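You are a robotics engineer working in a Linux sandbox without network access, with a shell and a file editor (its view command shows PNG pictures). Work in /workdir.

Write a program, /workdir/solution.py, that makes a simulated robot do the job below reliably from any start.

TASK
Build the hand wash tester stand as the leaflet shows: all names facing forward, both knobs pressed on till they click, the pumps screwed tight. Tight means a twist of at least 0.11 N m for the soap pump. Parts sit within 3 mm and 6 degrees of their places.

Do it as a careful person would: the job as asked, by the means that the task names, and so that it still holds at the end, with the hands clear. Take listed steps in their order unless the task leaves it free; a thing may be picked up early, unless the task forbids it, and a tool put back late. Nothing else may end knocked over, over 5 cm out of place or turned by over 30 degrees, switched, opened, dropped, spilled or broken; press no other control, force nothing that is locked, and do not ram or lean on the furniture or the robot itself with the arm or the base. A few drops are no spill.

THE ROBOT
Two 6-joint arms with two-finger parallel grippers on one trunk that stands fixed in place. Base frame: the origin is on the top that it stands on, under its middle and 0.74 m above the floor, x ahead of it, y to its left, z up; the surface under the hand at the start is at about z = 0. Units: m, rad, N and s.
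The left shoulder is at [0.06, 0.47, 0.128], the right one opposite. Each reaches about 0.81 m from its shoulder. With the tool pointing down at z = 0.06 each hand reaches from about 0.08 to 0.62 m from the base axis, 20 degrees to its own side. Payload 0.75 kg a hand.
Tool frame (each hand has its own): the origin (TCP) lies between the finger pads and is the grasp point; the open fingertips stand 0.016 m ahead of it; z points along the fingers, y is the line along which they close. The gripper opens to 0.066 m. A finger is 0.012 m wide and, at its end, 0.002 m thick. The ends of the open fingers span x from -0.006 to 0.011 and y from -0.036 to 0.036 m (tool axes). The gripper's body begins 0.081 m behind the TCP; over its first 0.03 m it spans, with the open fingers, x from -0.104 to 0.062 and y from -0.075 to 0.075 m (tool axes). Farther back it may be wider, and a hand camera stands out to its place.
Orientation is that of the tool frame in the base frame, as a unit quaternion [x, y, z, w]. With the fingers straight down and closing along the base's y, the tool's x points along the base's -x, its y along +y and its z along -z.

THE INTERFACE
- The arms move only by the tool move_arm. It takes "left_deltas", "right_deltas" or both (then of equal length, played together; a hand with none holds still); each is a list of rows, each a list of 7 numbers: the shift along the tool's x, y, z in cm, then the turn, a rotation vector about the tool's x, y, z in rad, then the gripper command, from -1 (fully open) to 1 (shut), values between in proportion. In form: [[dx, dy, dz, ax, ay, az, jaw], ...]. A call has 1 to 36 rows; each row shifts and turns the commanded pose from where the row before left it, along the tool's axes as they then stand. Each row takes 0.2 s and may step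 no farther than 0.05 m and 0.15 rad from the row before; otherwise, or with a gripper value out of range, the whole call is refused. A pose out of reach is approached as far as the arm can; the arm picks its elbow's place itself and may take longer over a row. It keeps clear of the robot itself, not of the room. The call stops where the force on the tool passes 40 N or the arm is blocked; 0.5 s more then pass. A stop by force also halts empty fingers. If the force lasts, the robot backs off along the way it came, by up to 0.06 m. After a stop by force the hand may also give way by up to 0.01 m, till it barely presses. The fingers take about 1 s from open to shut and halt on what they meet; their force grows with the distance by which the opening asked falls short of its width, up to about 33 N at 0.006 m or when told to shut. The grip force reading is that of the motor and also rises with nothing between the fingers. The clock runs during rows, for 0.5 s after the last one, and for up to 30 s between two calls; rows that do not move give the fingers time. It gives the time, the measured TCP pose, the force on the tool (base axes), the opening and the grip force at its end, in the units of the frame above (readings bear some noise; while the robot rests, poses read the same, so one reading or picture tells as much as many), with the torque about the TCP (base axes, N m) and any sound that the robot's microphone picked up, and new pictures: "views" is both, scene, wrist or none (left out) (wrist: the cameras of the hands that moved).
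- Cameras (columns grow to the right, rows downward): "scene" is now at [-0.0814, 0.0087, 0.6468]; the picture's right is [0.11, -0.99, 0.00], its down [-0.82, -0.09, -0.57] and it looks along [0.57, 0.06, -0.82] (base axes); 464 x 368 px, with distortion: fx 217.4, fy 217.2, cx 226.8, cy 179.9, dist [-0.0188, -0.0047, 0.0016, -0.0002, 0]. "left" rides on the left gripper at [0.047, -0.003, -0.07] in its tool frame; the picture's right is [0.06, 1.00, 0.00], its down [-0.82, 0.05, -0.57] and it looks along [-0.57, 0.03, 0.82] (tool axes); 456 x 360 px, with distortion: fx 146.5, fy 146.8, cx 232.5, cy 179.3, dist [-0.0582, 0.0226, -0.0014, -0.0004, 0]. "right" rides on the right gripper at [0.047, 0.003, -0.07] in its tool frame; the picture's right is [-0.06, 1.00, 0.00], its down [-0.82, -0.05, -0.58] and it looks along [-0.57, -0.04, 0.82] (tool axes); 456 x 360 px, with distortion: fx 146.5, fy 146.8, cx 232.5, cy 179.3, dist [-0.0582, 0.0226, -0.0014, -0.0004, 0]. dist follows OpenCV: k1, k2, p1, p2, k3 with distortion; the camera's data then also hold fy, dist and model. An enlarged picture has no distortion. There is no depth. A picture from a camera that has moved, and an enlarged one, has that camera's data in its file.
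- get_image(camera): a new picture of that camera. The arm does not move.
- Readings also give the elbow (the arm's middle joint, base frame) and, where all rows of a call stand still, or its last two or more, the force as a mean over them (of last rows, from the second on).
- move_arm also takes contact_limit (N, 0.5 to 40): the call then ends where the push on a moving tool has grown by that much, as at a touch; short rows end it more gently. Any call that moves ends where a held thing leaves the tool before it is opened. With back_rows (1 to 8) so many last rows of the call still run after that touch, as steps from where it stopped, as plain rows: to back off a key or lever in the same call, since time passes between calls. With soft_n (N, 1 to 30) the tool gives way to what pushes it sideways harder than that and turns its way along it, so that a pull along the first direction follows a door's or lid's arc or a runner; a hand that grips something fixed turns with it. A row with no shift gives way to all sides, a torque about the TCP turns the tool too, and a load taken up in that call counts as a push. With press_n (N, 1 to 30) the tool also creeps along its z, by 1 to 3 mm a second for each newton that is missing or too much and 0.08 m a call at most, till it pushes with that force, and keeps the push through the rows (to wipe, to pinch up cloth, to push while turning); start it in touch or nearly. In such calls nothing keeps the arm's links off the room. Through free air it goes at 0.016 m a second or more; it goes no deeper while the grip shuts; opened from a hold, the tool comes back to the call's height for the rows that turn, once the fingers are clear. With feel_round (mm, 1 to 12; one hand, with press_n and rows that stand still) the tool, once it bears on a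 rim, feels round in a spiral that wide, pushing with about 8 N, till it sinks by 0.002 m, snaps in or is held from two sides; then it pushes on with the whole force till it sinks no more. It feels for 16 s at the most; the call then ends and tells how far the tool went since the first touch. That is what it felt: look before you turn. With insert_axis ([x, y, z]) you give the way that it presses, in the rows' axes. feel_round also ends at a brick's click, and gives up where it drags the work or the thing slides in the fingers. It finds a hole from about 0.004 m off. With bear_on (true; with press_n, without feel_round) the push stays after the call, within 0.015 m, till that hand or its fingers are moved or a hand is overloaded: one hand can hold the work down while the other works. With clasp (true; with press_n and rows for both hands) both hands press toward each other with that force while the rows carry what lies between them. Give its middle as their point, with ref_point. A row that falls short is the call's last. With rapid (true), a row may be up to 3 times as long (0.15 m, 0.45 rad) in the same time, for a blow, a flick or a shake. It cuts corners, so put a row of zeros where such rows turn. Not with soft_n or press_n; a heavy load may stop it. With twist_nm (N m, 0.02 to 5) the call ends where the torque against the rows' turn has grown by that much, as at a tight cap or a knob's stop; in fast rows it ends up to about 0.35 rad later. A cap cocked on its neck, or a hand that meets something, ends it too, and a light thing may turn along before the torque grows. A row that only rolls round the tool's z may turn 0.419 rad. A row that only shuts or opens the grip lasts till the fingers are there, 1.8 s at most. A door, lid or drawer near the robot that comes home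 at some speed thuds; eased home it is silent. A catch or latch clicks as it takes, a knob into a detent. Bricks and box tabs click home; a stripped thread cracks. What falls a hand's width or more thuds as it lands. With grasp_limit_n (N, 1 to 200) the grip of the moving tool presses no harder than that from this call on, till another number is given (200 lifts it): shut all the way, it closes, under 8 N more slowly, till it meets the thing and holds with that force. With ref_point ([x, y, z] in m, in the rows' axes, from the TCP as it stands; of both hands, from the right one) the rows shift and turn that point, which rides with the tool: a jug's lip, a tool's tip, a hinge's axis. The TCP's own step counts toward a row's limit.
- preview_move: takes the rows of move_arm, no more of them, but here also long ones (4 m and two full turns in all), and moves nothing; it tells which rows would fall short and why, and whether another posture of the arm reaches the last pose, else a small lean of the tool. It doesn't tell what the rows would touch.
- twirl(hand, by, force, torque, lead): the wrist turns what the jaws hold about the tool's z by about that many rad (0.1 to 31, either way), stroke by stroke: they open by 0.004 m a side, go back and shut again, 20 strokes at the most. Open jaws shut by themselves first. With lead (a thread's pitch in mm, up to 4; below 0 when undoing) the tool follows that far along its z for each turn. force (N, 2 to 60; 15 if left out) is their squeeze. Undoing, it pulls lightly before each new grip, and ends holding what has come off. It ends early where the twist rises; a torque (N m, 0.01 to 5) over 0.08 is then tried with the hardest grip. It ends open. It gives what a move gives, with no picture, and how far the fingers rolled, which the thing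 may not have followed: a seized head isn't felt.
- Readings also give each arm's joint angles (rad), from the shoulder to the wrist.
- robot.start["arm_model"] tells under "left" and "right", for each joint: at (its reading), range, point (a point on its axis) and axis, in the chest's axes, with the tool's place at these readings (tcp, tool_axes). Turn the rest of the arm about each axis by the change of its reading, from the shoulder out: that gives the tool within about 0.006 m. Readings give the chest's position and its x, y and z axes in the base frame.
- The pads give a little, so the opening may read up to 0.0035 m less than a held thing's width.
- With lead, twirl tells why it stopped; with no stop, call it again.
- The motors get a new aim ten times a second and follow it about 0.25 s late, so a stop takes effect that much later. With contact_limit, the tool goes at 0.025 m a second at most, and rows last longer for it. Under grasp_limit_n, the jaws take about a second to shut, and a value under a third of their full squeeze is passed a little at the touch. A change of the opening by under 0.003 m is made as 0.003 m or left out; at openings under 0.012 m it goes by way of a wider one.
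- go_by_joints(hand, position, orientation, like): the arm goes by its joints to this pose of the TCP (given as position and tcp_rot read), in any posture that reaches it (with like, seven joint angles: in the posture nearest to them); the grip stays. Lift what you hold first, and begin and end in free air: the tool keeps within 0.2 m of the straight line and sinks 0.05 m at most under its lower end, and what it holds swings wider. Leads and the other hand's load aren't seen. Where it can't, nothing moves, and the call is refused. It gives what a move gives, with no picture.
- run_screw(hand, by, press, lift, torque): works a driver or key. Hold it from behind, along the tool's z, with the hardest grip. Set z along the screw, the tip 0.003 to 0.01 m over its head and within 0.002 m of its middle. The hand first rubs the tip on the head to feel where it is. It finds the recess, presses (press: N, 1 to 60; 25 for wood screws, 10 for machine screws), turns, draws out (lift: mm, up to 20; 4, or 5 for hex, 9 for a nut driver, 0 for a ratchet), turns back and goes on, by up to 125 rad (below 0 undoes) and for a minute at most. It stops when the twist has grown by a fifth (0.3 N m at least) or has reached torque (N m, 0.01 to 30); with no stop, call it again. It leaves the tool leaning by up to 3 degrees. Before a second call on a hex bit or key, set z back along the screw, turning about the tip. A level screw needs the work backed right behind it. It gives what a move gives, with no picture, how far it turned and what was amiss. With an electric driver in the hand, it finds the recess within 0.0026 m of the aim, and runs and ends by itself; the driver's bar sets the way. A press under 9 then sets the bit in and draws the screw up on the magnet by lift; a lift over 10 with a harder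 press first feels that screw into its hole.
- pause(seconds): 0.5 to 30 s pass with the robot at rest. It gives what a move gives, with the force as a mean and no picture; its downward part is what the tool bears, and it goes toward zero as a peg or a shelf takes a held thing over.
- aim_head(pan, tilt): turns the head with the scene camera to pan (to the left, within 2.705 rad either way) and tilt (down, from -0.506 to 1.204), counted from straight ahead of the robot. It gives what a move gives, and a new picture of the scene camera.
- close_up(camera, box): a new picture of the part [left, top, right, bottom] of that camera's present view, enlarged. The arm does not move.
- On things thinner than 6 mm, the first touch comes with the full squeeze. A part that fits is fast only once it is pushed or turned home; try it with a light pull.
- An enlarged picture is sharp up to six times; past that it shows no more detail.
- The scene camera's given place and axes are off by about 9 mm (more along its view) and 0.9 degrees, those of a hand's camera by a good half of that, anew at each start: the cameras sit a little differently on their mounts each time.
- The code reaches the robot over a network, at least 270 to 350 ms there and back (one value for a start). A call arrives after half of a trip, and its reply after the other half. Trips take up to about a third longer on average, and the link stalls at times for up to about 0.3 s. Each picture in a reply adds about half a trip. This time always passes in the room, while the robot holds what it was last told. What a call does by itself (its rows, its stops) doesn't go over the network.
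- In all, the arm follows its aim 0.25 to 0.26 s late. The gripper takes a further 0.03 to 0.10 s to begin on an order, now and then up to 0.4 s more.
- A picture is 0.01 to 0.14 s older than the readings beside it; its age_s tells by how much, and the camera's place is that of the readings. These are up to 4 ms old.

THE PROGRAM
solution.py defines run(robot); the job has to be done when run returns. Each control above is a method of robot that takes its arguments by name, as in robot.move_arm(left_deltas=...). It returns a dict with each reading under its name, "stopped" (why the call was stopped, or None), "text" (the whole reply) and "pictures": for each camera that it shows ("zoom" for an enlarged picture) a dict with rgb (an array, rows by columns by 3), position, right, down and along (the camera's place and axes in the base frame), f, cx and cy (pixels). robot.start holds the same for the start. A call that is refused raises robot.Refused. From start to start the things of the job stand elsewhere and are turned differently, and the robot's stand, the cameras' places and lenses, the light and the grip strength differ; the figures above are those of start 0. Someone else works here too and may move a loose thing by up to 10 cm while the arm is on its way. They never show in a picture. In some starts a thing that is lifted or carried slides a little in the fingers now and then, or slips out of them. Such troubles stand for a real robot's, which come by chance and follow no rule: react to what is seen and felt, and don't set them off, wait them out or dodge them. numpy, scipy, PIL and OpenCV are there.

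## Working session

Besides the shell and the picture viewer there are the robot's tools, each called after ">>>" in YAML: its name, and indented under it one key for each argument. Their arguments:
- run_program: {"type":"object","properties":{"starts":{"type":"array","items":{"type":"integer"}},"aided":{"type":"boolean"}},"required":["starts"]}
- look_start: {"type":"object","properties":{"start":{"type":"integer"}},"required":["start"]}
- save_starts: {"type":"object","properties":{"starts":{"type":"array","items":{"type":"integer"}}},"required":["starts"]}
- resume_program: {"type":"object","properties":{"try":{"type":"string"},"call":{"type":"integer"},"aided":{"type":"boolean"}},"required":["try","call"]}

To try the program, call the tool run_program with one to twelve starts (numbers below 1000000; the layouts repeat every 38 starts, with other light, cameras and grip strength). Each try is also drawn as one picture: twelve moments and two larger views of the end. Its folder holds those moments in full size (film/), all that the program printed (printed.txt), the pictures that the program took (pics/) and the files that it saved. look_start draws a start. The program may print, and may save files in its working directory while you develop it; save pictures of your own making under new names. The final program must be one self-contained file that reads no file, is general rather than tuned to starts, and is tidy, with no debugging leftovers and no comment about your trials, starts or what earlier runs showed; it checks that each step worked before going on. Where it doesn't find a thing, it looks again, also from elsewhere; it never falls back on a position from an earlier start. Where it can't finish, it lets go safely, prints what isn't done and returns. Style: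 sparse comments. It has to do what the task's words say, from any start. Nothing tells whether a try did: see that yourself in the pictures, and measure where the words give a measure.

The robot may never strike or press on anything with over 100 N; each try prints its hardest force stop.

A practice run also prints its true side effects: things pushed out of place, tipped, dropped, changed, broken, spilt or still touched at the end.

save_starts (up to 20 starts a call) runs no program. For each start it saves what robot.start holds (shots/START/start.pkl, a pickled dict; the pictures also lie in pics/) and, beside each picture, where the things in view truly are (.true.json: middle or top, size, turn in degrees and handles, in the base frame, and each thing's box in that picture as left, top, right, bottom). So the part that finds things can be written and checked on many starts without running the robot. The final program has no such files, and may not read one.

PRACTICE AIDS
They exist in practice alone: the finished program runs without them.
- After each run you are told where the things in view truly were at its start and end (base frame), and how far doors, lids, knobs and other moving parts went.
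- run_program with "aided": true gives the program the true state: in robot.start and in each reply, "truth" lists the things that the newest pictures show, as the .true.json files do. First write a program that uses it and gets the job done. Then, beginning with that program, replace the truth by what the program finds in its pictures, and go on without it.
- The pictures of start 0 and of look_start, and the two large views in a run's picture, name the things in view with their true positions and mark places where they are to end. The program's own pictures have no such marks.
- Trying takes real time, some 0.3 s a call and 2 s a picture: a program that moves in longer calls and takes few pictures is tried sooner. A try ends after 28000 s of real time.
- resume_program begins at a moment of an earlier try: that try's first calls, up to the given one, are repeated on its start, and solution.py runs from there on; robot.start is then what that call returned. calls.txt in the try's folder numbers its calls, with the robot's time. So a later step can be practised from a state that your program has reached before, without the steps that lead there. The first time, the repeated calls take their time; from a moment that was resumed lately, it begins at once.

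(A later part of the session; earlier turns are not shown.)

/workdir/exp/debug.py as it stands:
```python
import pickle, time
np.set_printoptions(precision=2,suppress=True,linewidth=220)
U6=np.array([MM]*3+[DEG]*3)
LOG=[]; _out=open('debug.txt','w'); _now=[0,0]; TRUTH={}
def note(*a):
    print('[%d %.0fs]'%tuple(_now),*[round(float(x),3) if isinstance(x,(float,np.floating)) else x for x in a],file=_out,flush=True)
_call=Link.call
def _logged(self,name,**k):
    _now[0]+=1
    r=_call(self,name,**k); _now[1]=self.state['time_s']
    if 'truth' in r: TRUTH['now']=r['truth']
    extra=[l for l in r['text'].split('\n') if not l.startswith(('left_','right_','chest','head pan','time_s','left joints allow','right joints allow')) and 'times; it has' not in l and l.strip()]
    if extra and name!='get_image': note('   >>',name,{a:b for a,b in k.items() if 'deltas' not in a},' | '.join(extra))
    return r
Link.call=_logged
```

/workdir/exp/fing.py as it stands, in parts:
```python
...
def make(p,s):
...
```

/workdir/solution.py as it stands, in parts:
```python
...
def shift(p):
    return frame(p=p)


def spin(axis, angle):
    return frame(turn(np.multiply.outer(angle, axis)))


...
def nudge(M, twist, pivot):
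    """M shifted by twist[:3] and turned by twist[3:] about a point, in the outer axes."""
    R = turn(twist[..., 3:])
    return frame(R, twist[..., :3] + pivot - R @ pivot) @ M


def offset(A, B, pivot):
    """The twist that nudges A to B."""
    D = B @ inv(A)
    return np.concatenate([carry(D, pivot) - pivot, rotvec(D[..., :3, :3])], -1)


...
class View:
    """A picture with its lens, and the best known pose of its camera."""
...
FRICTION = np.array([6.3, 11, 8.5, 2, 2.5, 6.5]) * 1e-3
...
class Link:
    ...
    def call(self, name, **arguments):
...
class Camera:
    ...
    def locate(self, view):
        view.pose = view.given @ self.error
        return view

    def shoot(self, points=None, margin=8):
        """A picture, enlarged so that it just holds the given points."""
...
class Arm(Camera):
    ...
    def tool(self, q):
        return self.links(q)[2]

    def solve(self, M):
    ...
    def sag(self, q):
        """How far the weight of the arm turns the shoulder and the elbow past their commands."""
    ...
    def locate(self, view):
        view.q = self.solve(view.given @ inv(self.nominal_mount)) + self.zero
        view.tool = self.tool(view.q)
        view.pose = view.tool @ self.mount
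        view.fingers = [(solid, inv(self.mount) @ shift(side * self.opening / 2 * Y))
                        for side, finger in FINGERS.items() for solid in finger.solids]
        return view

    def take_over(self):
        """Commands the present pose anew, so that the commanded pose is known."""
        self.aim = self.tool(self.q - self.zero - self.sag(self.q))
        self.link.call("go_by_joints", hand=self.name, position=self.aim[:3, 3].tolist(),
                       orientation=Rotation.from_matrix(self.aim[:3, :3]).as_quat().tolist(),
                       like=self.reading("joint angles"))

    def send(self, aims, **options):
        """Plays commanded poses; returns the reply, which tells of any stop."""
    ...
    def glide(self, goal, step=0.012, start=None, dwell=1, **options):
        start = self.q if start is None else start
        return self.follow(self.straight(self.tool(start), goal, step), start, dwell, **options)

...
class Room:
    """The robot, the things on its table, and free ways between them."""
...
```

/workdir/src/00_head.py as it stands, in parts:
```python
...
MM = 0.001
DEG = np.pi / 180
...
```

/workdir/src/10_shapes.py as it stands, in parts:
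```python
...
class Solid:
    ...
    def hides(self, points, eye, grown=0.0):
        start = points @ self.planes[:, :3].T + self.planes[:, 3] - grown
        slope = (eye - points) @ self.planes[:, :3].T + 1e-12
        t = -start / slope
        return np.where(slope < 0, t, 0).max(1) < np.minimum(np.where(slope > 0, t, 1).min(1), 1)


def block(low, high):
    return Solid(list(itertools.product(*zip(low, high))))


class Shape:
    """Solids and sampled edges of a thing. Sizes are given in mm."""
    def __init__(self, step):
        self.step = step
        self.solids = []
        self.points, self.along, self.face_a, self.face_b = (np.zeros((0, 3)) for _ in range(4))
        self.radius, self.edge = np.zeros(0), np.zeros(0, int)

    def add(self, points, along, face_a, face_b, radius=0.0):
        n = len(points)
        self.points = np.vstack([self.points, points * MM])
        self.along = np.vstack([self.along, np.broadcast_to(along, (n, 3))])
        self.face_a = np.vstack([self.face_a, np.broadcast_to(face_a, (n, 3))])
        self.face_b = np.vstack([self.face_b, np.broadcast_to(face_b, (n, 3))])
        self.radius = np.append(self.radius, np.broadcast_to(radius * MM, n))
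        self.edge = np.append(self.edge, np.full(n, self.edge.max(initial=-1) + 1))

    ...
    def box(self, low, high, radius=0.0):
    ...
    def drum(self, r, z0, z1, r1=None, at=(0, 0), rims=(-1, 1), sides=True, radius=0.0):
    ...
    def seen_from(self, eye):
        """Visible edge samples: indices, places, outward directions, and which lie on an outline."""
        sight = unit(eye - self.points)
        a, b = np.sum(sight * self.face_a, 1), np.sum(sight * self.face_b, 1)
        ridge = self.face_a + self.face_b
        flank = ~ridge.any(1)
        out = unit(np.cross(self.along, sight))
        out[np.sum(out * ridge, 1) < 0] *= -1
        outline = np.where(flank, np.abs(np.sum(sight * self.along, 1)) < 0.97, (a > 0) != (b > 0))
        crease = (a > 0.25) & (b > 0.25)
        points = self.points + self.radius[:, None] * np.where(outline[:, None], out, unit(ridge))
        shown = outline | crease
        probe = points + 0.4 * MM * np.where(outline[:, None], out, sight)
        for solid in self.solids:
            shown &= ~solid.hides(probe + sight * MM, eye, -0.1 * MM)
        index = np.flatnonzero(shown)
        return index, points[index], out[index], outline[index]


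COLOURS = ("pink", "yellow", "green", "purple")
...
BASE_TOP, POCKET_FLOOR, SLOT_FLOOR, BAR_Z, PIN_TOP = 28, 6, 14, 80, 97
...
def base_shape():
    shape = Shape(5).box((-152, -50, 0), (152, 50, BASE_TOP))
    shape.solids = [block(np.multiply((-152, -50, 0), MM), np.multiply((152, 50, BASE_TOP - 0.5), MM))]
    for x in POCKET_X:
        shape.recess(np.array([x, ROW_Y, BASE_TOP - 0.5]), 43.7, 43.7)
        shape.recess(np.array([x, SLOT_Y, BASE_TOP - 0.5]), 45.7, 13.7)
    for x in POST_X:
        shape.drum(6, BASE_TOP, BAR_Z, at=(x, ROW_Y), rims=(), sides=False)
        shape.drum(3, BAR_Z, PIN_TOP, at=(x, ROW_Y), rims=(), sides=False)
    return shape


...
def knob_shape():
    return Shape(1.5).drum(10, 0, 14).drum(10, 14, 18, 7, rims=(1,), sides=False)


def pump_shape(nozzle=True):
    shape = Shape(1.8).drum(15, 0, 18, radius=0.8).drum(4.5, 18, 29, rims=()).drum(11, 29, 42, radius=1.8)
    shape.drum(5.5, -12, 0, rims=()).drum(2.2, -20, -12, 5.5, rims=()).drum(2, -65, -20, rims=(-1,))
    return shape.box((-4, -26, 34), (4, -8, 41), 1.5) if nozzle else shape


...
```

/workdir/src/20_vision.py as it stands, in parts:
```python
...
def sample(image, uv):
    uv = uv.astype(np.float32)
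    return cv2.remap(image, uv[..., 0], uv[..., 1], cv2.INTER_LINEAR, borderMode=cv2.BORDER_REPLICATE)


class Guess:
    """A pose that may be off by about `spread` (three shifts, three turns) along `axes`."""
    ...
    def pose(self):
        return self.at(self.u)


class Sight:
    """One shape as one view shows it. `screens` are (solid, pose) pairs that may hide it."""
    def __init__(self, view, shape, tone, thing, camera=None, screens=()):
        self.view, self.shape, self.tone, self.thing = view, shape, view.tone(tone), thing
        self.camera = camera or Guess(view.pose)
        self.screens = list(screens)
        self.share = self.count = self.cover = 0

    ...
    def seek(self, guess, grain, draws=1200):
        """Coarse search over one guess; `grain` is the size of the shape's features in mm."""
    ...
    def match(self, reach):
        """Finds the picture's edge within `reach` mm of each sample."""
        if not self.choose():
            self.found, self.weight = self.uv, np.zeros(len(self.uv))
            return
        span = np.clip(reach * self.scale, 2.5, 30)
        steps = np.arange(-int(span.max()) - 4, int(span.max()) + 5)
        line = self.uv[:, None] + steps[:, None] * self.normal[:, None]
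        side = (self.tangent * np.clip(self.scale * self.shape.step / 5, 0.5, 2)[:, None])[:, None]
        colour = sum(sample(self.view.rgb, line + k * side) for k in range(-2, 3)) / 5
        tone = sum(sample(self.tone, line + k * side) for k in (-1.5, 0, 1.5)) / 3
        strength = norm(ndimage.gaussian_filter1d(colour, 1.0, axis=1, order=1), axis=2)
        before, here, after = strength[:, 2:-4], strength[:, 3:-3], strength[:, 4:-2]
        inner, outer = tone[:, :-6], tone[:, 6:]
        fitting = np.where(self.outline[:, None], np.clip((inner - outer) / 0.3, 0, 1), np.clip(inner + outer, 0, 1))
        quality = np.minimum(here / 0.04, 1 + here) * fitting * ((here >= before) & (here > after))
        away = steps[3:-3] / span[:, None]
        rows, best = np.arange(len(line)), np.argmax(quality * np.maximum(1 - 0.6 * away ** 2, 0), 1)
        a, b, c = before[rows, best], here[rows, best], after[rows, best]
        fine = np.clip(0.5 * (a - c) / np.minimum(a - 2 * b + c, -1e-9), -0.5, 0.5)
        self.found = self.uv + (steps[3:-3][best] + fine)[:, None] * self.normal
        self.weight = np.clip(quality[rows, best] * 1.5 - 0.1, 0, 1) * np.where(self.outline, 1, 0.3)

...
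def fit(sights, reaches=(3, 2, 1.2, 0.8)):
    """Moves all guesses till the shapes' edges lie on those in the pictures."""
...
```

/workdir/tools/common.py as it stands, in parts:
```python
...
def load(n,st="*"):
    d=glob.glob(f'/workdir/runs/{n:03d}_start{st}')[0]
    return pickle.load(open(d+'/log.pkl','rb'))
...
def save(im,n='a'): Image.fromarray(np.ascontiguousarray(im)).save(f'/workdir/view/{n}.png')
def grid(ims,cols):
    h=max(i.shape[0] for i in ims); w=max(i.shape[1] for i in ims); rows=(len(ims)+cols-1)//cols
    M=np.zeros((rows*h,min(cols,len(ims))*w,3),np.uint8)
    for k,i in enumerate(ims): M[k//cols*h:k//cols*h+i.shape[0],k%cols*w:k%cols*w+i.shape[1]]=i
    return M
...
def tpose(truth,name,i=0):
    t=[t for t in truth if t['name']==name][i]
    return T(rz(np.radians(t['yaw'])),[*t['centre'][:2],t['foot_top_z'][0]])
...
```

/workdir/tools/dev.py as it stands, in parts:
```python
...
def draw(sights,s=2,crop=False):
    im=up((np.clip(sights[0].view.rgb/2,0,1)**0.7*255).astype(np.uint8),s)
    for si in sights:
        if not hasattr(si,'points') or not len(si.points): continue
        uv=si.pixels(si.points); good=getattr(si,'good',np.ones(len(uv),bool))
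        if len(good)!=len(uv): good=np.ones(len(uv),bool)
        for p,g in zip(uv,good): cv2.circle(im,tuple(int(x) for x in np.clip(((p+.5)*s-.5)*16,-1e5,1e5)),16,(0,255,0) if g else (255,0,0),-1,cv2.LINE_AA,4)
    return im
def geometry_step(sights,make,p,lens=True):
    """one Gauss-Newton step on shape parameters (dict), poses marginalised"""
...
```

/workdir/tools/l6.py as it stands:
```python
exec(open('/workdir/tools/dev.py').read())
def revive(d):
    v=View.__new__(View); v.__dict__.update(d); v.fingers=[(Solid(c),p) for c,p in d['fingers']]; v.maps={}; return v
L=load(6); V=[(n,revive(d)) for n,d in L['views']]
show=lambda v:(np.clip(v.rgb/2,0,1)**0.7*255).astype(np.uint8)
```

View /workdir/view/a.png

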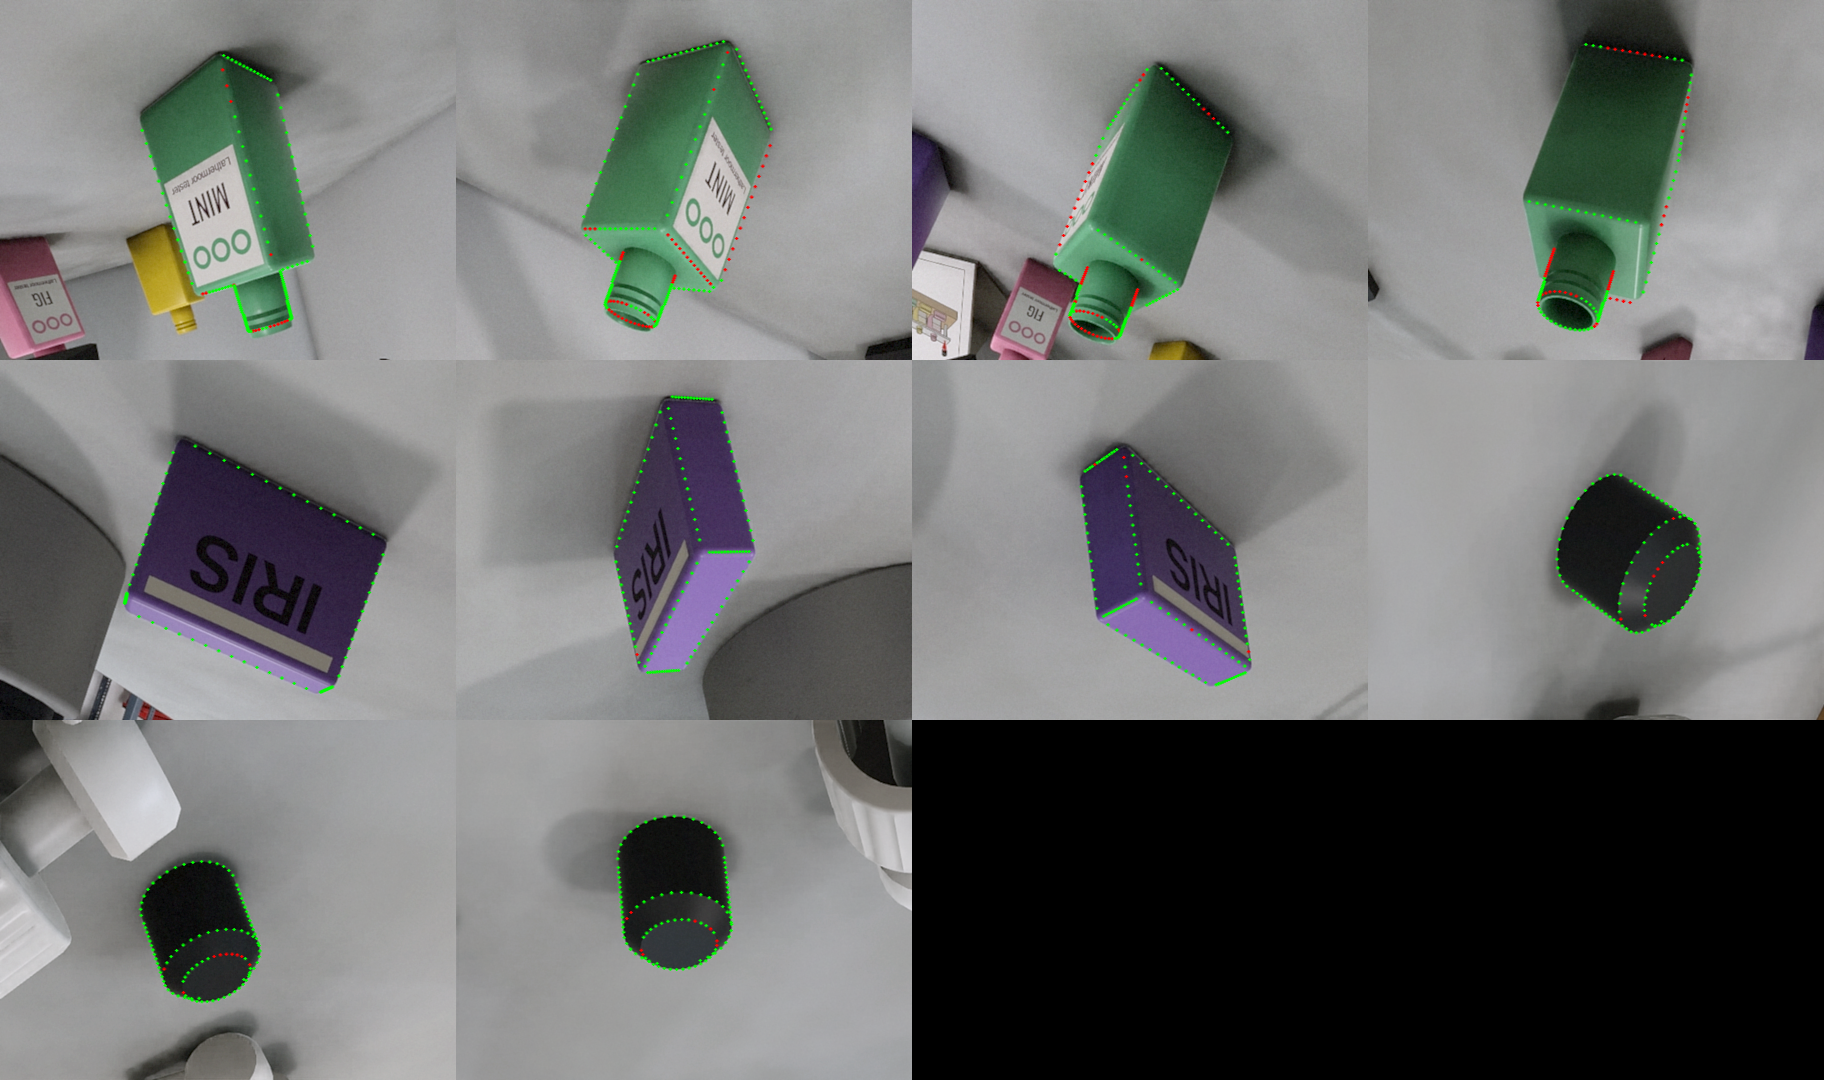

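```bash
cd /workdir; cat > exp/e4.py <<'E'
def run(robot):
    room=Room(robot); arm=room.arms[1]; arm.take_over()
    arm.glide(shift((.33,-.1,.2))@spin(Y,np.pi)@spin(X,.2))
    c=arm.solve(arm.aim); out=[]
    for i in list(range(1,19))+list(range(17,-12,-1)):
        q=c+i*0.0013*np.array([1,1,-1,1,1,1]); r=arm.send([arm.tool(q)],views='wrist'); v=arm.locate(View(r['pictures']['right']))
        out.append((q-c,v.q-c,arm.q-c,r['right_contact_force'],r['right_torque'],r['time_s']))
    pickle.dump(out,open('log.pkl','wb'))
E
cat src/*.py exp/debug.py exp/e4.py > solution.py
```

```text
(no output)
```

>>> run_program:
  starts: [4]
  aided: true

```text
start 4: the program ran to its end; ended at 63 s after 49 calls; force stops 0; side effects: none; picture: runs/007_start4/film.png
truly, at the start (base frame, m): tester base middle [0.319, 0.011, 0.048], turned -86.0 degrees; pink tester bottle middle [0.506, 0.274, 0.047], turned -123.0 degrees; pink scent tile middle [0.277, 0.234, 0.015], turned -164.0 degrees; yellow tester bottle middle [0.583, 0.388, 0.047], turned 126.0 degrees; yellow scent tile middle [0.134, 0.235, 0.015], turned -175.0 degrees; green tester bottle middle [0.358, 0.386, 0.047], turned -39.0 degrees; green scent tile middle [0.131, 0.134, 0.015], turned -101.0 degrees; purple tester bottle middle [0.395, 0.225, 0.047], turned -23.0 degrees; purple scent tile middle [0.115, 0.024, 0.015], turned 142.0 degrees; locking bar middle [0.447, -0.029, 0.015], turned -86.0 degrees; soap pump middle [0.453, -0.367, 0.019], turned 77.0 degrees; soap pump middle [0.217, -0.097, 0.019], turned -55.0 degrees; soap pump middle [0.229, -0.252, 0.019], turned -143.0 degrees; soap pump middle [0.385, -0.38, 0.019], turned -143.0 degrees; locking knob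 middle [0.202, 0.046, 0.009], turned 50.0 degrees; locking knob middle [0.189, -0.194, 0.009], turned 79.0 degrees
truly, at the end (base frame, m): tester base middle [0.319, 0.011, 0.048], turned -86.0 degrees; pink tester bottle middle [0.506, 0.274, 0.047], turned -123.0 degrees; pink scent tile middle [0.277, 0.234, 0.015], turned -164.0 degrees; yellow scent tile middle [0.134, 0.235, 0.015], turned -175.0 degrees; green tester bottle middle [0.358, 0.386, 0.047], turned -39.0 degrees; green scent tile middle [0.131, 0.134, 0.015], turned -101.0 degrees; purple tester bottle middle [0.395, 0.225, 0.047], turned -23.0 degrees; purple scent tile middle [0.115, 0.024, 0.015], turned 142.0 degrees; locking bar middle [0.447, -0.029, 0.015], turned -86.0 degrees; soap pump middle [0.453, -0.367, 0.019], turned 77.0 degrees; soap pump middle [0.217, -0.097, 0.019], turned -55.0 degrees; soap pump middle [0.229, -0.252, 0.019], turned -143.0 degrees; soap pump middle [0.385, -0.38, 0.019], turned -143.0 degrees; locking knob middle [0.202, 0.046, 0.009], turned 50.0 degrees; locking knob middle [0.189, -0.194, 0.009], turned 79.0 degrees; pump holder middle [0.385, -0.26, 0.037], turned -90.0 degrees
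```

```bash
cd /workdir; python -c "import matplotlib" ; cat > /tmp/a.py <<'E'
import pickle,numpy as np
np.set_printoptions(precision=1,suppress=True,linewidth=200,floatmode='fixed')
for c,q,e,f,t,s in pickle.load(open('runs/007_start4/log.pkl','rb')): print('%5.1f'%(c[0]*1e3),' '.join('%6.1f'%x for x in q*1e3*[1,1,-1,1,1,1]),'|',' '.join('%5.1f'%x for x in f))
E
python /tmp/a.py
```

```text
  1.3    0.6   18.9   -5.8    0.6    4.1   -5.1 |  -3.5  -4.1  -3.3
  2.6    0.6   19.1   -4.9    0.5    5.0   -5.2 |  -3.0  -4.1  -0.7
  3.9    0.8   19.2   -4.6    0.5    4.8   -5.0 |   0.1  -1.6  -0.5
  5.2    3.0   19.2   -2.1    1.6    8.3   -2.9 |  -2.3  -5.7  -2.6
  6.5    2.9   22.9    4.4    3.7   13.0   -2.9 |  -3.5  -5.3  -1.7
  7.8    3.1   22.8    4.8    4.0   13.1   -2.4 |  -2.2  -3.5  -0.7
  9.1    4.7   22.0    3.3    4.4   12.7   -0.8 |  -1.5  -1.7   0.5
 10.4    6.8   21.7    2.1    6.6    9.7    1.8 |  -0.5  -0.9  -0.2
 11.7    8.6   22.5    3.5    8.2   13.5    3.7 |  -2.6  -4.3  -2.2
 13.0    9.8   22.8    3.7    8.5   12.7    5.8 |  -0.2  -0.7  -0.4
 14.3   10.0   22.8    3.7   11.5   13.0    5.8 |  -1.2  -2.7  -0.7
 15.6   11.9   22.7    3.1   11.4   12.2    7.4 |  -1.6  -2.5  -0.9
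 16.9   13.1   24.1    4.9   11.9   12.9    8.6 |  -0.9  -2.1  -1.2
 18.2   16.2   26.4    5.5   12.5   14.6   11.7 |  -2.3  -6.2  -2.8
 19.5   16.3   28.6    7.5   17.9   20.3   11.6 |  -3.6  -5.3  -1.7
 20.8   17.4   32.1   11.8   18.3   21.4   11.6 |  -2.3  -5.0  -2.5
 22.1   17.5   32.3   12.5   18.4   21.6   11.6 |  -3.1  -5.6  -1.8
 23.4   19.5   33.6   13.3   22.0   25.4   14.2 |  -2.4  -5.7  -1.9
 22.1   19.6   34.7   14.4   22.0   25.7   14.1 |  -3.3  -5.1  -2.0
 20.8   19.8   35.0   15.2   22.1   26.4   14.3 |  -2.4  -4.6  -2.2
 19.5   19.8   35.0   17.4   22.2   28.0   14.3 |  -1.7  -3.1  -0.7
 18.2   19.7   36.2   18.7   21.8   25.9   13.8 |  -1.0  -0.7   1.0
 16.9   19.8   36.2   18.7   21.5   25.8   13.9 |  -0.4  -0.3  -0.2
 15.6   19.6   36.3   18.9   21.1   26.2   13.1 |  -2.0  -3.0  -1.4
 14.3   19.8   35.7   14.4   14.5   16.7   13.6 |   1.9   3.5   2.5
 13.0   19.6   35.6   13.9   14.0   16.5   13.7 |   0.7   0.5  -0.5
 11.7   18.0   36.6   14.9   13.7   16.7   13.6 |   1.5   4.1   1.7
 10.4   14.7   35.1   12.8   13.6   16.4   14.1 |   0.7   1.3   0.5
  9.1   14.3   35.2   12.9   13.5   16.5   14.2 |   1.3   0.4   1.1
  7.8   11.6   36.5   15.2   13.0   18.2   13.3 |   1.0   1.4  -0.8
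  6.5    8.6   35.6   12.0   11.5   12.8   10.3 |   2.9   4.0   1.5
  5.2    8.7   34.4    3.5   10.1    5.1   11.0 |   3.2   4.7   1.9
  3.9    6.7   35.4    4.6    9.5    6.1    8.1 |   2.1   3.0   0.3
  2.6    5.1   33.8    1.7    9.3    4.5    6.5 |   2.1   4.0   0.6
  1.3    3.2   33.8    2.0    9.4    4.9    4.7 |   2.9   3.6   0.4
  0.0    2.8   33.8    2.2    6.6    2.8    3.4 |   3.6   6.4   1.5
 -1.3    0.7   32.6   -2.0    6.4    0.4    2.0 |   2.6   5.6   2.3
 -2.6   -0.7   32.1   -2.1    6.2    0.6    0.1 |   1.2   4.3   0.4
 -3.9   -2.6   31.3   -2.1    4.1    0.7   -2.5 |   2.0   4.6   0.7
 -5.2   -2.4   26.3   -8.3   -3.4   -7.7   -2.9 |   4.1   5.7   1.6
 -6.5   -2.4   25.9   -8.6   -3.9   -7.8   -3.0 |   3.7   5.4   1.5
 -7.8   -4.8   24.9   -8.6   -4.0   -7.2   -4.8 |   2.7   6.1   0.7
 -9.1   -5.0   24.1   -9.6   -4.0   -7.5   -5.0 |   2.4   5.7   1.6
-10.4   -7.6   23.3  -11.2   -4.7   -8.5   -7.8 |   3.7   6.0   1.5
-11.7   -9.9   23.5   -9.6   -4.8   -7.4  -10.4 |   3.0   5.0   1.2
-13.0  -10.5   23.2   -9.3   -4.9   -6.9  -10.6 |   3.3   5.3   0.7
-14.3  -10.7   14.8  -20.0  -12.5  -17.3  -11.2 |   2.9   6.4   1.5Traceback (most recent call last):
  File "<string>", line 1, in <module>
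    import matplotlib
ModuleNotFoundError: No module named 'matplotlib'
```

```bash
cd /workdir; cat > /tmp/a.py <<'E'
import pickle,numpy as np
for c,q,e,f,t,s in pickle.load(open('runs/007_start4/log.pkl','rb'))[20:]: print('%5.1f'%(c[0]*1e3),' '.join('%6.1f'%x for x in q*1e3*[1,1,-1,1,1,1]),'|',' '.join('%6.1f'%x for x in e*1e3*[1,1,-1,1,1,1]))
E
python /tmp/a.py; ls runs/007_start4 runs/007_start4/pics | head -14; cat runs/007_start4/pics/$(ls runs/007_start4/pics | grep json | tail -1) | tr -d ' \n' | cut -c1-700; echo; tail -3 runs/007_start4/calls.txt | cut -c1-400
```

```text
 19.5   19.8   35.0   17.4   22.2   28.0   14.3 |   20.0   34.6   15.6   23.1   25.6   16.5
 18.2   19.7   36.2   18.7   21.8   25.9   13.8 |   19.7   33.8   13.9   22.5   21.9   16.4
 16.9   19.8   36.2   18.7   21.5   25.8   13.9 |   19.6   34.0   13.9   22.5   21.7   16.2
 15.6   19.6   36.3   18.9   21.1   26.2   13.1 |   19.4   33.7   13.5   22.3   21.5   14.0
 14.3   19.8   35.7   14.4   14.5   16.7   13.6 |   19.9   34.6   10.9   15.7   13.8   15.8
 13.0   19.6   35.6   13.9   14.0   16.5   13.7 |   19.5   34.5   10.9   15.8   13.9   17.5
 11.7   18.0   36.6   14.9   13.7   16.7   13.6 |   17.3   34.4   10.2   15.5   13.2   15.2
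 10.4   14.7   35.1   12.8   13.6   16.4   14.1 |   14.0   34.4   10.9   15.2   13.7   15.8
  9.1   14.3   35.2   12.9   13.5   16.5   14.2 |   13.3   34.3   10.8   15.1   13.7   15.1
  7.8   11.6   36.5   15.2   13.0   18.2   13.3 |   11.7   34.3   10.5   13.8   15.0   15.2
  6.5    8.6   35.6   12.0   11.5   12.8   10.3 |    8.4   33.4    7.0   12.8    9.2   12.2
  5.2    8.7   34.4    3.5   10.1    5.1   11.0 |    8.3   32.7   -1.2   11.2    0.7   12.5
  3.9    6.7   35.4    4.6    9.5    6.1    8.1 |    7.5   33.1   -0.7    9.8    2.2    9.4
  2.6    5.1   33.8    1.7    9.3    4.5    6.5 |    5.4   32.4   -1.9    9.4    1.5    7.3
  1.3    3.2   33.8    2.0    9.4    4.9    4.7 |    3.7   31.7   -2.8    9.1    1.2    5.6
  0.0    2.8   33.8    2.2    6.6    2.8    3.4 |    2.7   30.6   -4.3    8.4   -2.1    4.6
 -1.3    0.7   32.6   -2.0    6.4    0.4    2.0 |    0.3   31.6   -4.3    6.9   -1.7    2.0
 -2.6   -0.7   32.1   -2.1    6.2    0.6    0.1 |   -1.1   31.0   -4.9    6.6   -1.9    0.6
 -3.9   -2.6   31.3   -2.1    4.1    0.7   -2.5 |   -2.7   28.6   -8.1    6.3   -2.9   -1.0
 -5.2   -2.4   26.3   -8.3   -3.4   -7.7   -2.9 |   -1.6   25.5  -11.3   -3.6   -9.6   -1.3
 -6.5   -2.4   25.9   -8.6   -3.9   -7.8   -3.0 |   -2.0   25.1  -11.7   -3.7   -9.6   -1.7
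 -7.8   -4.8   24.9   -8.6   -4.0   -7.2   -4.8 |   -4.9   24.8   -9.8   -4.1   -7.7   -2.9
 -9.1   -5.0   24.1   -9.6   -4.0   -7.5   -5.0 |   -5.1   24.1  -10.6   -4.1   -7.8   -3.1
-10.4   -7.6   23.3  -11.2   -4.7   -8.5   -7.8 |   -7.4   23.0  -12.7   -4.5   -9.1   -5.3
-11.7   -9.9   23.5   -9.6   -4.8   -7.4  -10.4 |  -10.0   22.7  -12.3   -4.9   -8.6   -8.0
-13.0  -10.5   23.2   -9.3   -4.9   -6.9  -10.6 |  -10.7   22.1  -12.9   -5.0   -8.7   -8.7
-14.3  -10.7   14.8  -20.0  -12.5  -17.3  -11.2 |  -10.6   13.1  -24.8  -11.0  -20.6   -8.8
runs/007_start4:
calls.txt
debug.txt
film
film.png
log.pkl
pics
printed.txt
solution.py

runs/007_start4/pics:
000_left.json
000_left.png
000_right.json
{"position":[0.2882,-0.0867,0.2657],"right":[0.0624,0.9788,-0.1953],"down":[0.8086,0.0651,0.5848],"along":[0.585,-0.1944,-0.7874],"f":146.5,"cx":232.5,"cy":179.3,"fy":146.8,"dist":[-0.0582,0.0226,-0.0014,-0.0004,0],"model":"radial","age_s":0.037}

47 60.0 s move_arm
48 61.2 s move_arm
49 62.4 s move_arm
```

```bash
cd /workdir; cat > exp/e5.py <<'E'
def run(robot):
    room=Room(robot); arm=room.arms[1]; arm.take_over(); rng=np.random.default_rng(0)
    for G in (shift((.33,-.1,.15))@spin(Y,np.pi)@spin(X,.2),shift((.3,-.03,.14))@spin(Z,-.6)@spin(Y,np.pi-.5)):
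      arm.glide(G)
      for mode in 'ABC':
        E=[]
        for i in range(7):
            goal=nudge(G,rng.normal(0,[.001]*3+[.005]*3),G[:3,3]); q=arm.solve(goal)
            up=arm.solve(shift(.012*Z)@goal); way=np.where(arm.solve(G)>arm.solve(shift(.012*Z)@G)-1e-6,1,-1)
            if mode in 'AB':
                path=[up-way*.025]*2+[up-way*.012,up]+list(np.linspace(up,q,5)[1:])
                aims=[arm.tool(p-arm.sag(p)+way*FRICTION) for p in path]
                if mode=='B': aims+=[aims[-1]]*2+[arm.tool(q-arm.sag(q))]
            else:
                aims=[arm.tool(q-arm.sag(q)+way*np.maximum(FRICTION,.007)*a*(-1)**k) for k,a in enumerate((2.4,2,1.7,1.45,1.2,1,.8,0)) for _ in (0,1)]
            arm.send(aims); e0=offset(goal,arm.pose,goal[:3,3])/U6; v=arm.shoot()
            robot.pause(seconds=2); room.link.call('pause',seconds=1)
            E.append(np.r_[offset(goal,v.tool,goal[:3,3])/U6,(offset(goal,arm.pose,goal[:3,3])/U6-e0)[:3]])
        E=np.array(E); print(mode,E.mean(0),E.std(0))
E
cat src/*.py exp/debug.py exp/e5.py > solution.py
```

```text
(no output)
```

>>> run_program:
  starts: [4]
  aided: true

```text
start 4: the program ran to its end; ended at 364 s after 171 calls; force stops 0; side effects: none; picture: runs/008_start4/film.png
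truly, at the start (base frame, m): tester base middle [0.319, 0.011, 0.048], turned -86.0 degrees; pink tester bottle middle [0.506, 0.274, 0.047], turned -123.0 degrees; pink scent tile middle [0.277, 0.234, 0.015], turned -164.0 degrees; yellow tester bottle middle [0.583, 0.388, 0.047], turned 126.0 degrees; yellow scent tile middle [0.134, 0.235, 0.015], turned -175.0 degrees; green tester bottle middle [0.358, 0.386, 0.047], turned -39.0 degrees; green scent tile middle [0.131, 0.134, 0.015], turned -101.0 degrees; purple tester bottle middle [0.395, 0.225, 0.047], turned -23.0 degrees; purple scent tile middle [0.115, 0.024, 0.015], turned 142.0 degrees; locking bar middle [0.447, -0.029, 0.015], turned -86.0 degrees; soap pump middle [0.453, -0.367, 0.019], turned 77.0 degrees; soap pump middle [0.217, -0.097, 0.019], turned -55.0 degrees; soap pump middle [0.229, -0.252, 0.019], turned -143.0 degrees; soap pump middle [0.385, -0.38, 0.019], turned -143.0 degrees; locking knob middle [0.202, 0.046, 0.009], turned 50.0 degrees; locking knob middle [0.189, -0.194, 0.009], turned 79.0 degrees
truly, at the end (base frame, m): tester base middle [0.319, 0.011, 0.048], turned -86.0 degrees; pink tester bottle middle [0.506, 0.274, 0.047], turned -123.0 degrees; pink scent tile middle [0.277, 0.234, 0.015], turned -164.0 degrees; yellow scent tile middle [0.134, 0.235, 0.015], turned -175.0 degrees; green tester bottle middle [0.358, 0.386, 0.047], turned -39.0 degrees; green scent tile middle [0.131, 0.134, 0.015], turned -101.0 degrees; purple tester bottle middle [0.395, 0.225, 0.047], turned -23.0 degrees; purple scent tile middle [0.115, 0.024, 0.015], turned 142.0 degrees; locking bar middle [0.447, -0.029, 0.015], turned -86.0 degrees; soap pump middle [0.453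, -0.367, 0.019], turned 77.0 degrees; soap pump middle [0.217, -0.097, 0.019], turned -55.0 degrees; soap pump middle [0.229, -0.252, 0.019], turned -143.0 degrees; locking knob middle [0.202, 0.046, 0.009], turned 50.0 degrees; locking knob middle [0.189, -0.194, 0.009], turned 79.0 degrees; bar rest middle [0.447, -0.029, 0.006], turned -86.0 degrees; pump holder middle [0.385, -0.26, 0.037], turned -90.0 degrees
A [-0.8   1.4   1.03 -0.   -0.01  0.19 -0.5  -0.29 -1.4 ] [0.3  0.48 0.37 0.12 0.09 0.21 0.22 0.22 0.55]
B [-0.68  1.34  2.02 -0.02  0.04  0.18  0.23 -0.1   0.27] [0.3  0.25 0.37 0.07 0.1  0.07 0.09 0.08 0.1 ]
C [ 0.05  1.22  1.88  0.08  0.12  0.27  0.06 -0.01  0.34] [0.47 0.72 0.88 0.23 0.11 0.1  0.18 0.26 0.34]
A [-1.92  1.    2.44  0.    0.2   0.36 -0.4  -0.2  -1.47] [0.64 0.2  0.63 0.06 0.09 0.08 0.18 0.33 0.51]
B [-1.7   1.1   3.9   0.15  0.1   0.43  0.2  -0.1   0.11] [0.57 0.59 0.62 0.09 0.07 0.11 0.11 0.2  0.29]
C [-1.14  1.11  3.6   0.07  0.17  0.42  0.1  -0.07  0.3 ] [0.29 0.71 1.02 0.12 0.06 0.11 0.05 0.22 0.21]
```

```bash
cd /workdir
python - <<'E'
import re
p='src/10_shapes.py'; s=open(p).read()
s=s.replace("self.radius, self.edge = np.zeros(0), np.zeros(0, int)","self.radius, self.owner = np.zeros(0), np.zeros(0, int)")
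s=s.replace("self.edge = np.append(self.edge, np.full(n, self.edge.max(initial=-1) + 1))","self.owner = np.append(self.owner, np.full(n, len(self.solids) - 1))")
s=s.replace("""        for solid in self.solids:
            shown &= ~solid.hides(probe + sight * MM, eye, -0.1 * MM)
""","""        for k, solid in enumerate(self.solids):
            rest = np.flatnonzero(shown & (self.owner != k))
            shown[rest] &= ~solid.hides(probe[rest] + sight[rest] * MM, eye, -0.1 * MM)
            outline[rest] &= ~solid.hides(probe[rest], probe[rest] - sight[rest])
""")
s=s.replace("""    shape.solids = [block(np.multiply((-152, -50, 0), MM), np.multiply((152, 50, BASE_TOP - 0.5), MM))]
""","")
s=s.replace("drum(10, 0, 14).drum(10, 14, 18, 7","drum(10, 0, 15).drum(10, 15, 18, 7")
open(p,'w').write(s)
p='src/20_vision.py'; s=open(p).read()
s=s.replace("""        self.camera = camera or Guess(view.pose)
""","""        self.greyless = 0.8 if tone in COLOURS else 0
        self.camera = camera or Guess(view.pose)
""")
s=s.replace("""        tone = sum(sample(self.tone, line""","""        colour -= self.greyless * colour.mean(2, keepdims=True)
        tone = sum(sample(self.tone, line""")
open(p,'w').write(s)
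s=open('/tmp/a.py').read()
E
cat > exp/geo2.py <<'E'
exec(open('/workdir/tools/l6.py').read())
T=L['truth']; G=shift((.007,0,0))
Shape.spread=lambda s,l:(np.arange(14)+.75)/14.5
_r=Shape.ring
def ring(s,c,r,*a,**k):
    st=s.step; s.step=2*np.pi*r/36; _r(s,c,r,*a,**k); s.step=st
Shape.ring=ring
def go(tag,make,p,tone,pose,spread,grain,first=0,n=3):
    vs=[v for n,v in V if n==tag]
    g=Guess(pose,spread,axes=pose[:3,:3]); sh=make(p)
    ss=[Sight(v,sh,tone,g,Guess(v.pose,(1,1,1,.3,.3,.3))) for v in vs]
    print(ss[first].seek(g,grain)); fit(ss,(6,4,3,2,1.2,.8))
    for i in range(n):
        p=geometry_step(ss,make,p,False); sh=make(p)
        for s in ss: s.shape=sh
        fit(ss,(2,1.2,.8))
    print(tag,np.array([s.share for s in ss]),offset(pose,g.pose,pose[:3,3])/U6,g.pose[2]*1000)
    return [draw([s],1) for s in ss]
ims=go('green tester bottle',lambda p:Shape(2.5).box((-21,-21,0),(21,21,p['sh']),p['r']).drum(p['n'],p['sh'],84,rims=()).drum(p['n2'],84,94,rims=(1,),radius=p['c']),dict(sh=72.1,r=2,n=11,n2=11,c=1.5),'green',G@tpose(T,'green tester bottle'),(6,6,.3,0,0,3),4)
def pump(p):
    s=Shape(1.8).drum(15,0,p['c'],radius=p['cr']).drum(p['s'],p['c'],p['h0'],rims=()).drum(p['h'],p['h0'],p['h1'],radius=p['hr'])
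    return s.drum(p['b'],p['b0'],0,rims=()).drum(2.2,p['b1'],p['b0'],p['b'],rims=()).drum(p['t'],p['t0'],p['b1'],rims=(-1,),radius=1)
for yaw in (-143,):
  P=G@shift((.229,-.252,.019))@spin(Z,(yaw+90)*DEG)@spin(Y,100*DEG)@shift(11.5*MM*Z)
  best=[]
  for k in range(24):
    Q=G@shift((.229,-.252,.019))@spin(Z,k*15*DEG)@spin(Y,100*DEG)@shift(11.5*MM*Z); g=Guess(Q,(5,5,1,0,0,5)); s=Sight(V[23][1],pump_shape(False),'white',g); best.append((s.seek(g,3),k*15,g.pose))
  best.sort(key=lambda b:-b[0]); print([(round(float(b[0]),2),b[1]) for b in best[:8]])
ims+=go('soap pump',pump,dict(c=18,cr=.8,s=4.5,h0=29,h=11,h1=42,hr=1.8,b=5.5,b0=-12,b1=-20,t=2,t0=-65),'white',best[0][2],(2,2,2,2,2,0),2,2)
save(grid(ims,4))
E
python exp/geo2.py | cut -c1-300
```

```text
0.9517161402209052
rms 0.431 sh=71.57(0.16) r=2.59(0.26) n=10.95(0.05) n2=10.80(0.07) c=1.75(0.42) cx,cy,f%,bloom [-0.    0.    0.   -0.15] [0.   0.   0.   0.15]
rms 0.382 sh=71.20(0.15) r=3.10(0.22) n=10.90(0.05) n2=10.72(0.06) c=2.16(0.37) cx,cy,f%,bloom [-0.   0.   0.  -0.2] [0.   0.   0.   0.14]
rms 0.377 sh=70.72(0.14) r=3.59(0.22) n=10.84(0.05) n2=10.67(0.06) c=2.83(0.37) cx,cy,f%,bloom [ 0.   -0.    0.   -0.24] [0.   0.   0.   0.14]
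green tester bottle [0.87 0.89 0.8  0.8 ] [-1.66  0.44  0.05  0.    0.    0.12] [   0.      0.   1000.      0.05]
[(0.67, 180), (0.67, 165), (0.65, 195), (0.41, 210), (0.38, 150), (0.37, 75), (0.33, 60), (0.33, 45)]
0.651635819122571
rms 0.510 c=18.09(0.26) cr=0.61(0.51) s=4.66(0.08) h0=28.79(0.31) h=11.12(0.06) h1=42.24(0.25) hr=2.51(0.38) b=5.51(0.08) b0=-10.11(9.88) b1=-20.78(9.83) t=2.04(0.14) t0=-67.14(3.47) cx,cy,f%,bloom [-0.    0.   -0.   -0.38] [0.   0.   0.   0.19]
rms 0.484 c=18.04(0.22) cr=0.04(0.49) s=4.74(0.08) h0=28.42(0.30) h=11.16(0.06) h1=42.10(0.25) hr=3.01(0.38) b=5.54(0.08) b0=-9.12(9.97) b1=-22.55(9.96) t=1.99(0.14) t0=-68.38(1.37) cx,cy,f%,bloom [-0.   0.  -0.  -0.3] [0.   0.   0.   0.18]
rms 0.496 c=17.97(0.16) cr=-0.68(0.45) s=4.78(0.08) h0=28.13(0.29) h=11.19(0.06) h1=41.95(0.24) hr=3.44(0.35) b=5.58(0.08) b0=-9.90(9.98) b1=-22.18(9.98) t=1.99(0.16) t0=-69.32(1.25) cx,cy,f%,bloom [-0.    0.   -0.   -0.27] [0.   0.   0.   0.18]
soap pump [0.32 0.34 0.53 0.23] [ 0.49 -1.69  0.65 -0.45  0.89  2.78] [-987.33    8.19 -158.45   17.39]
```

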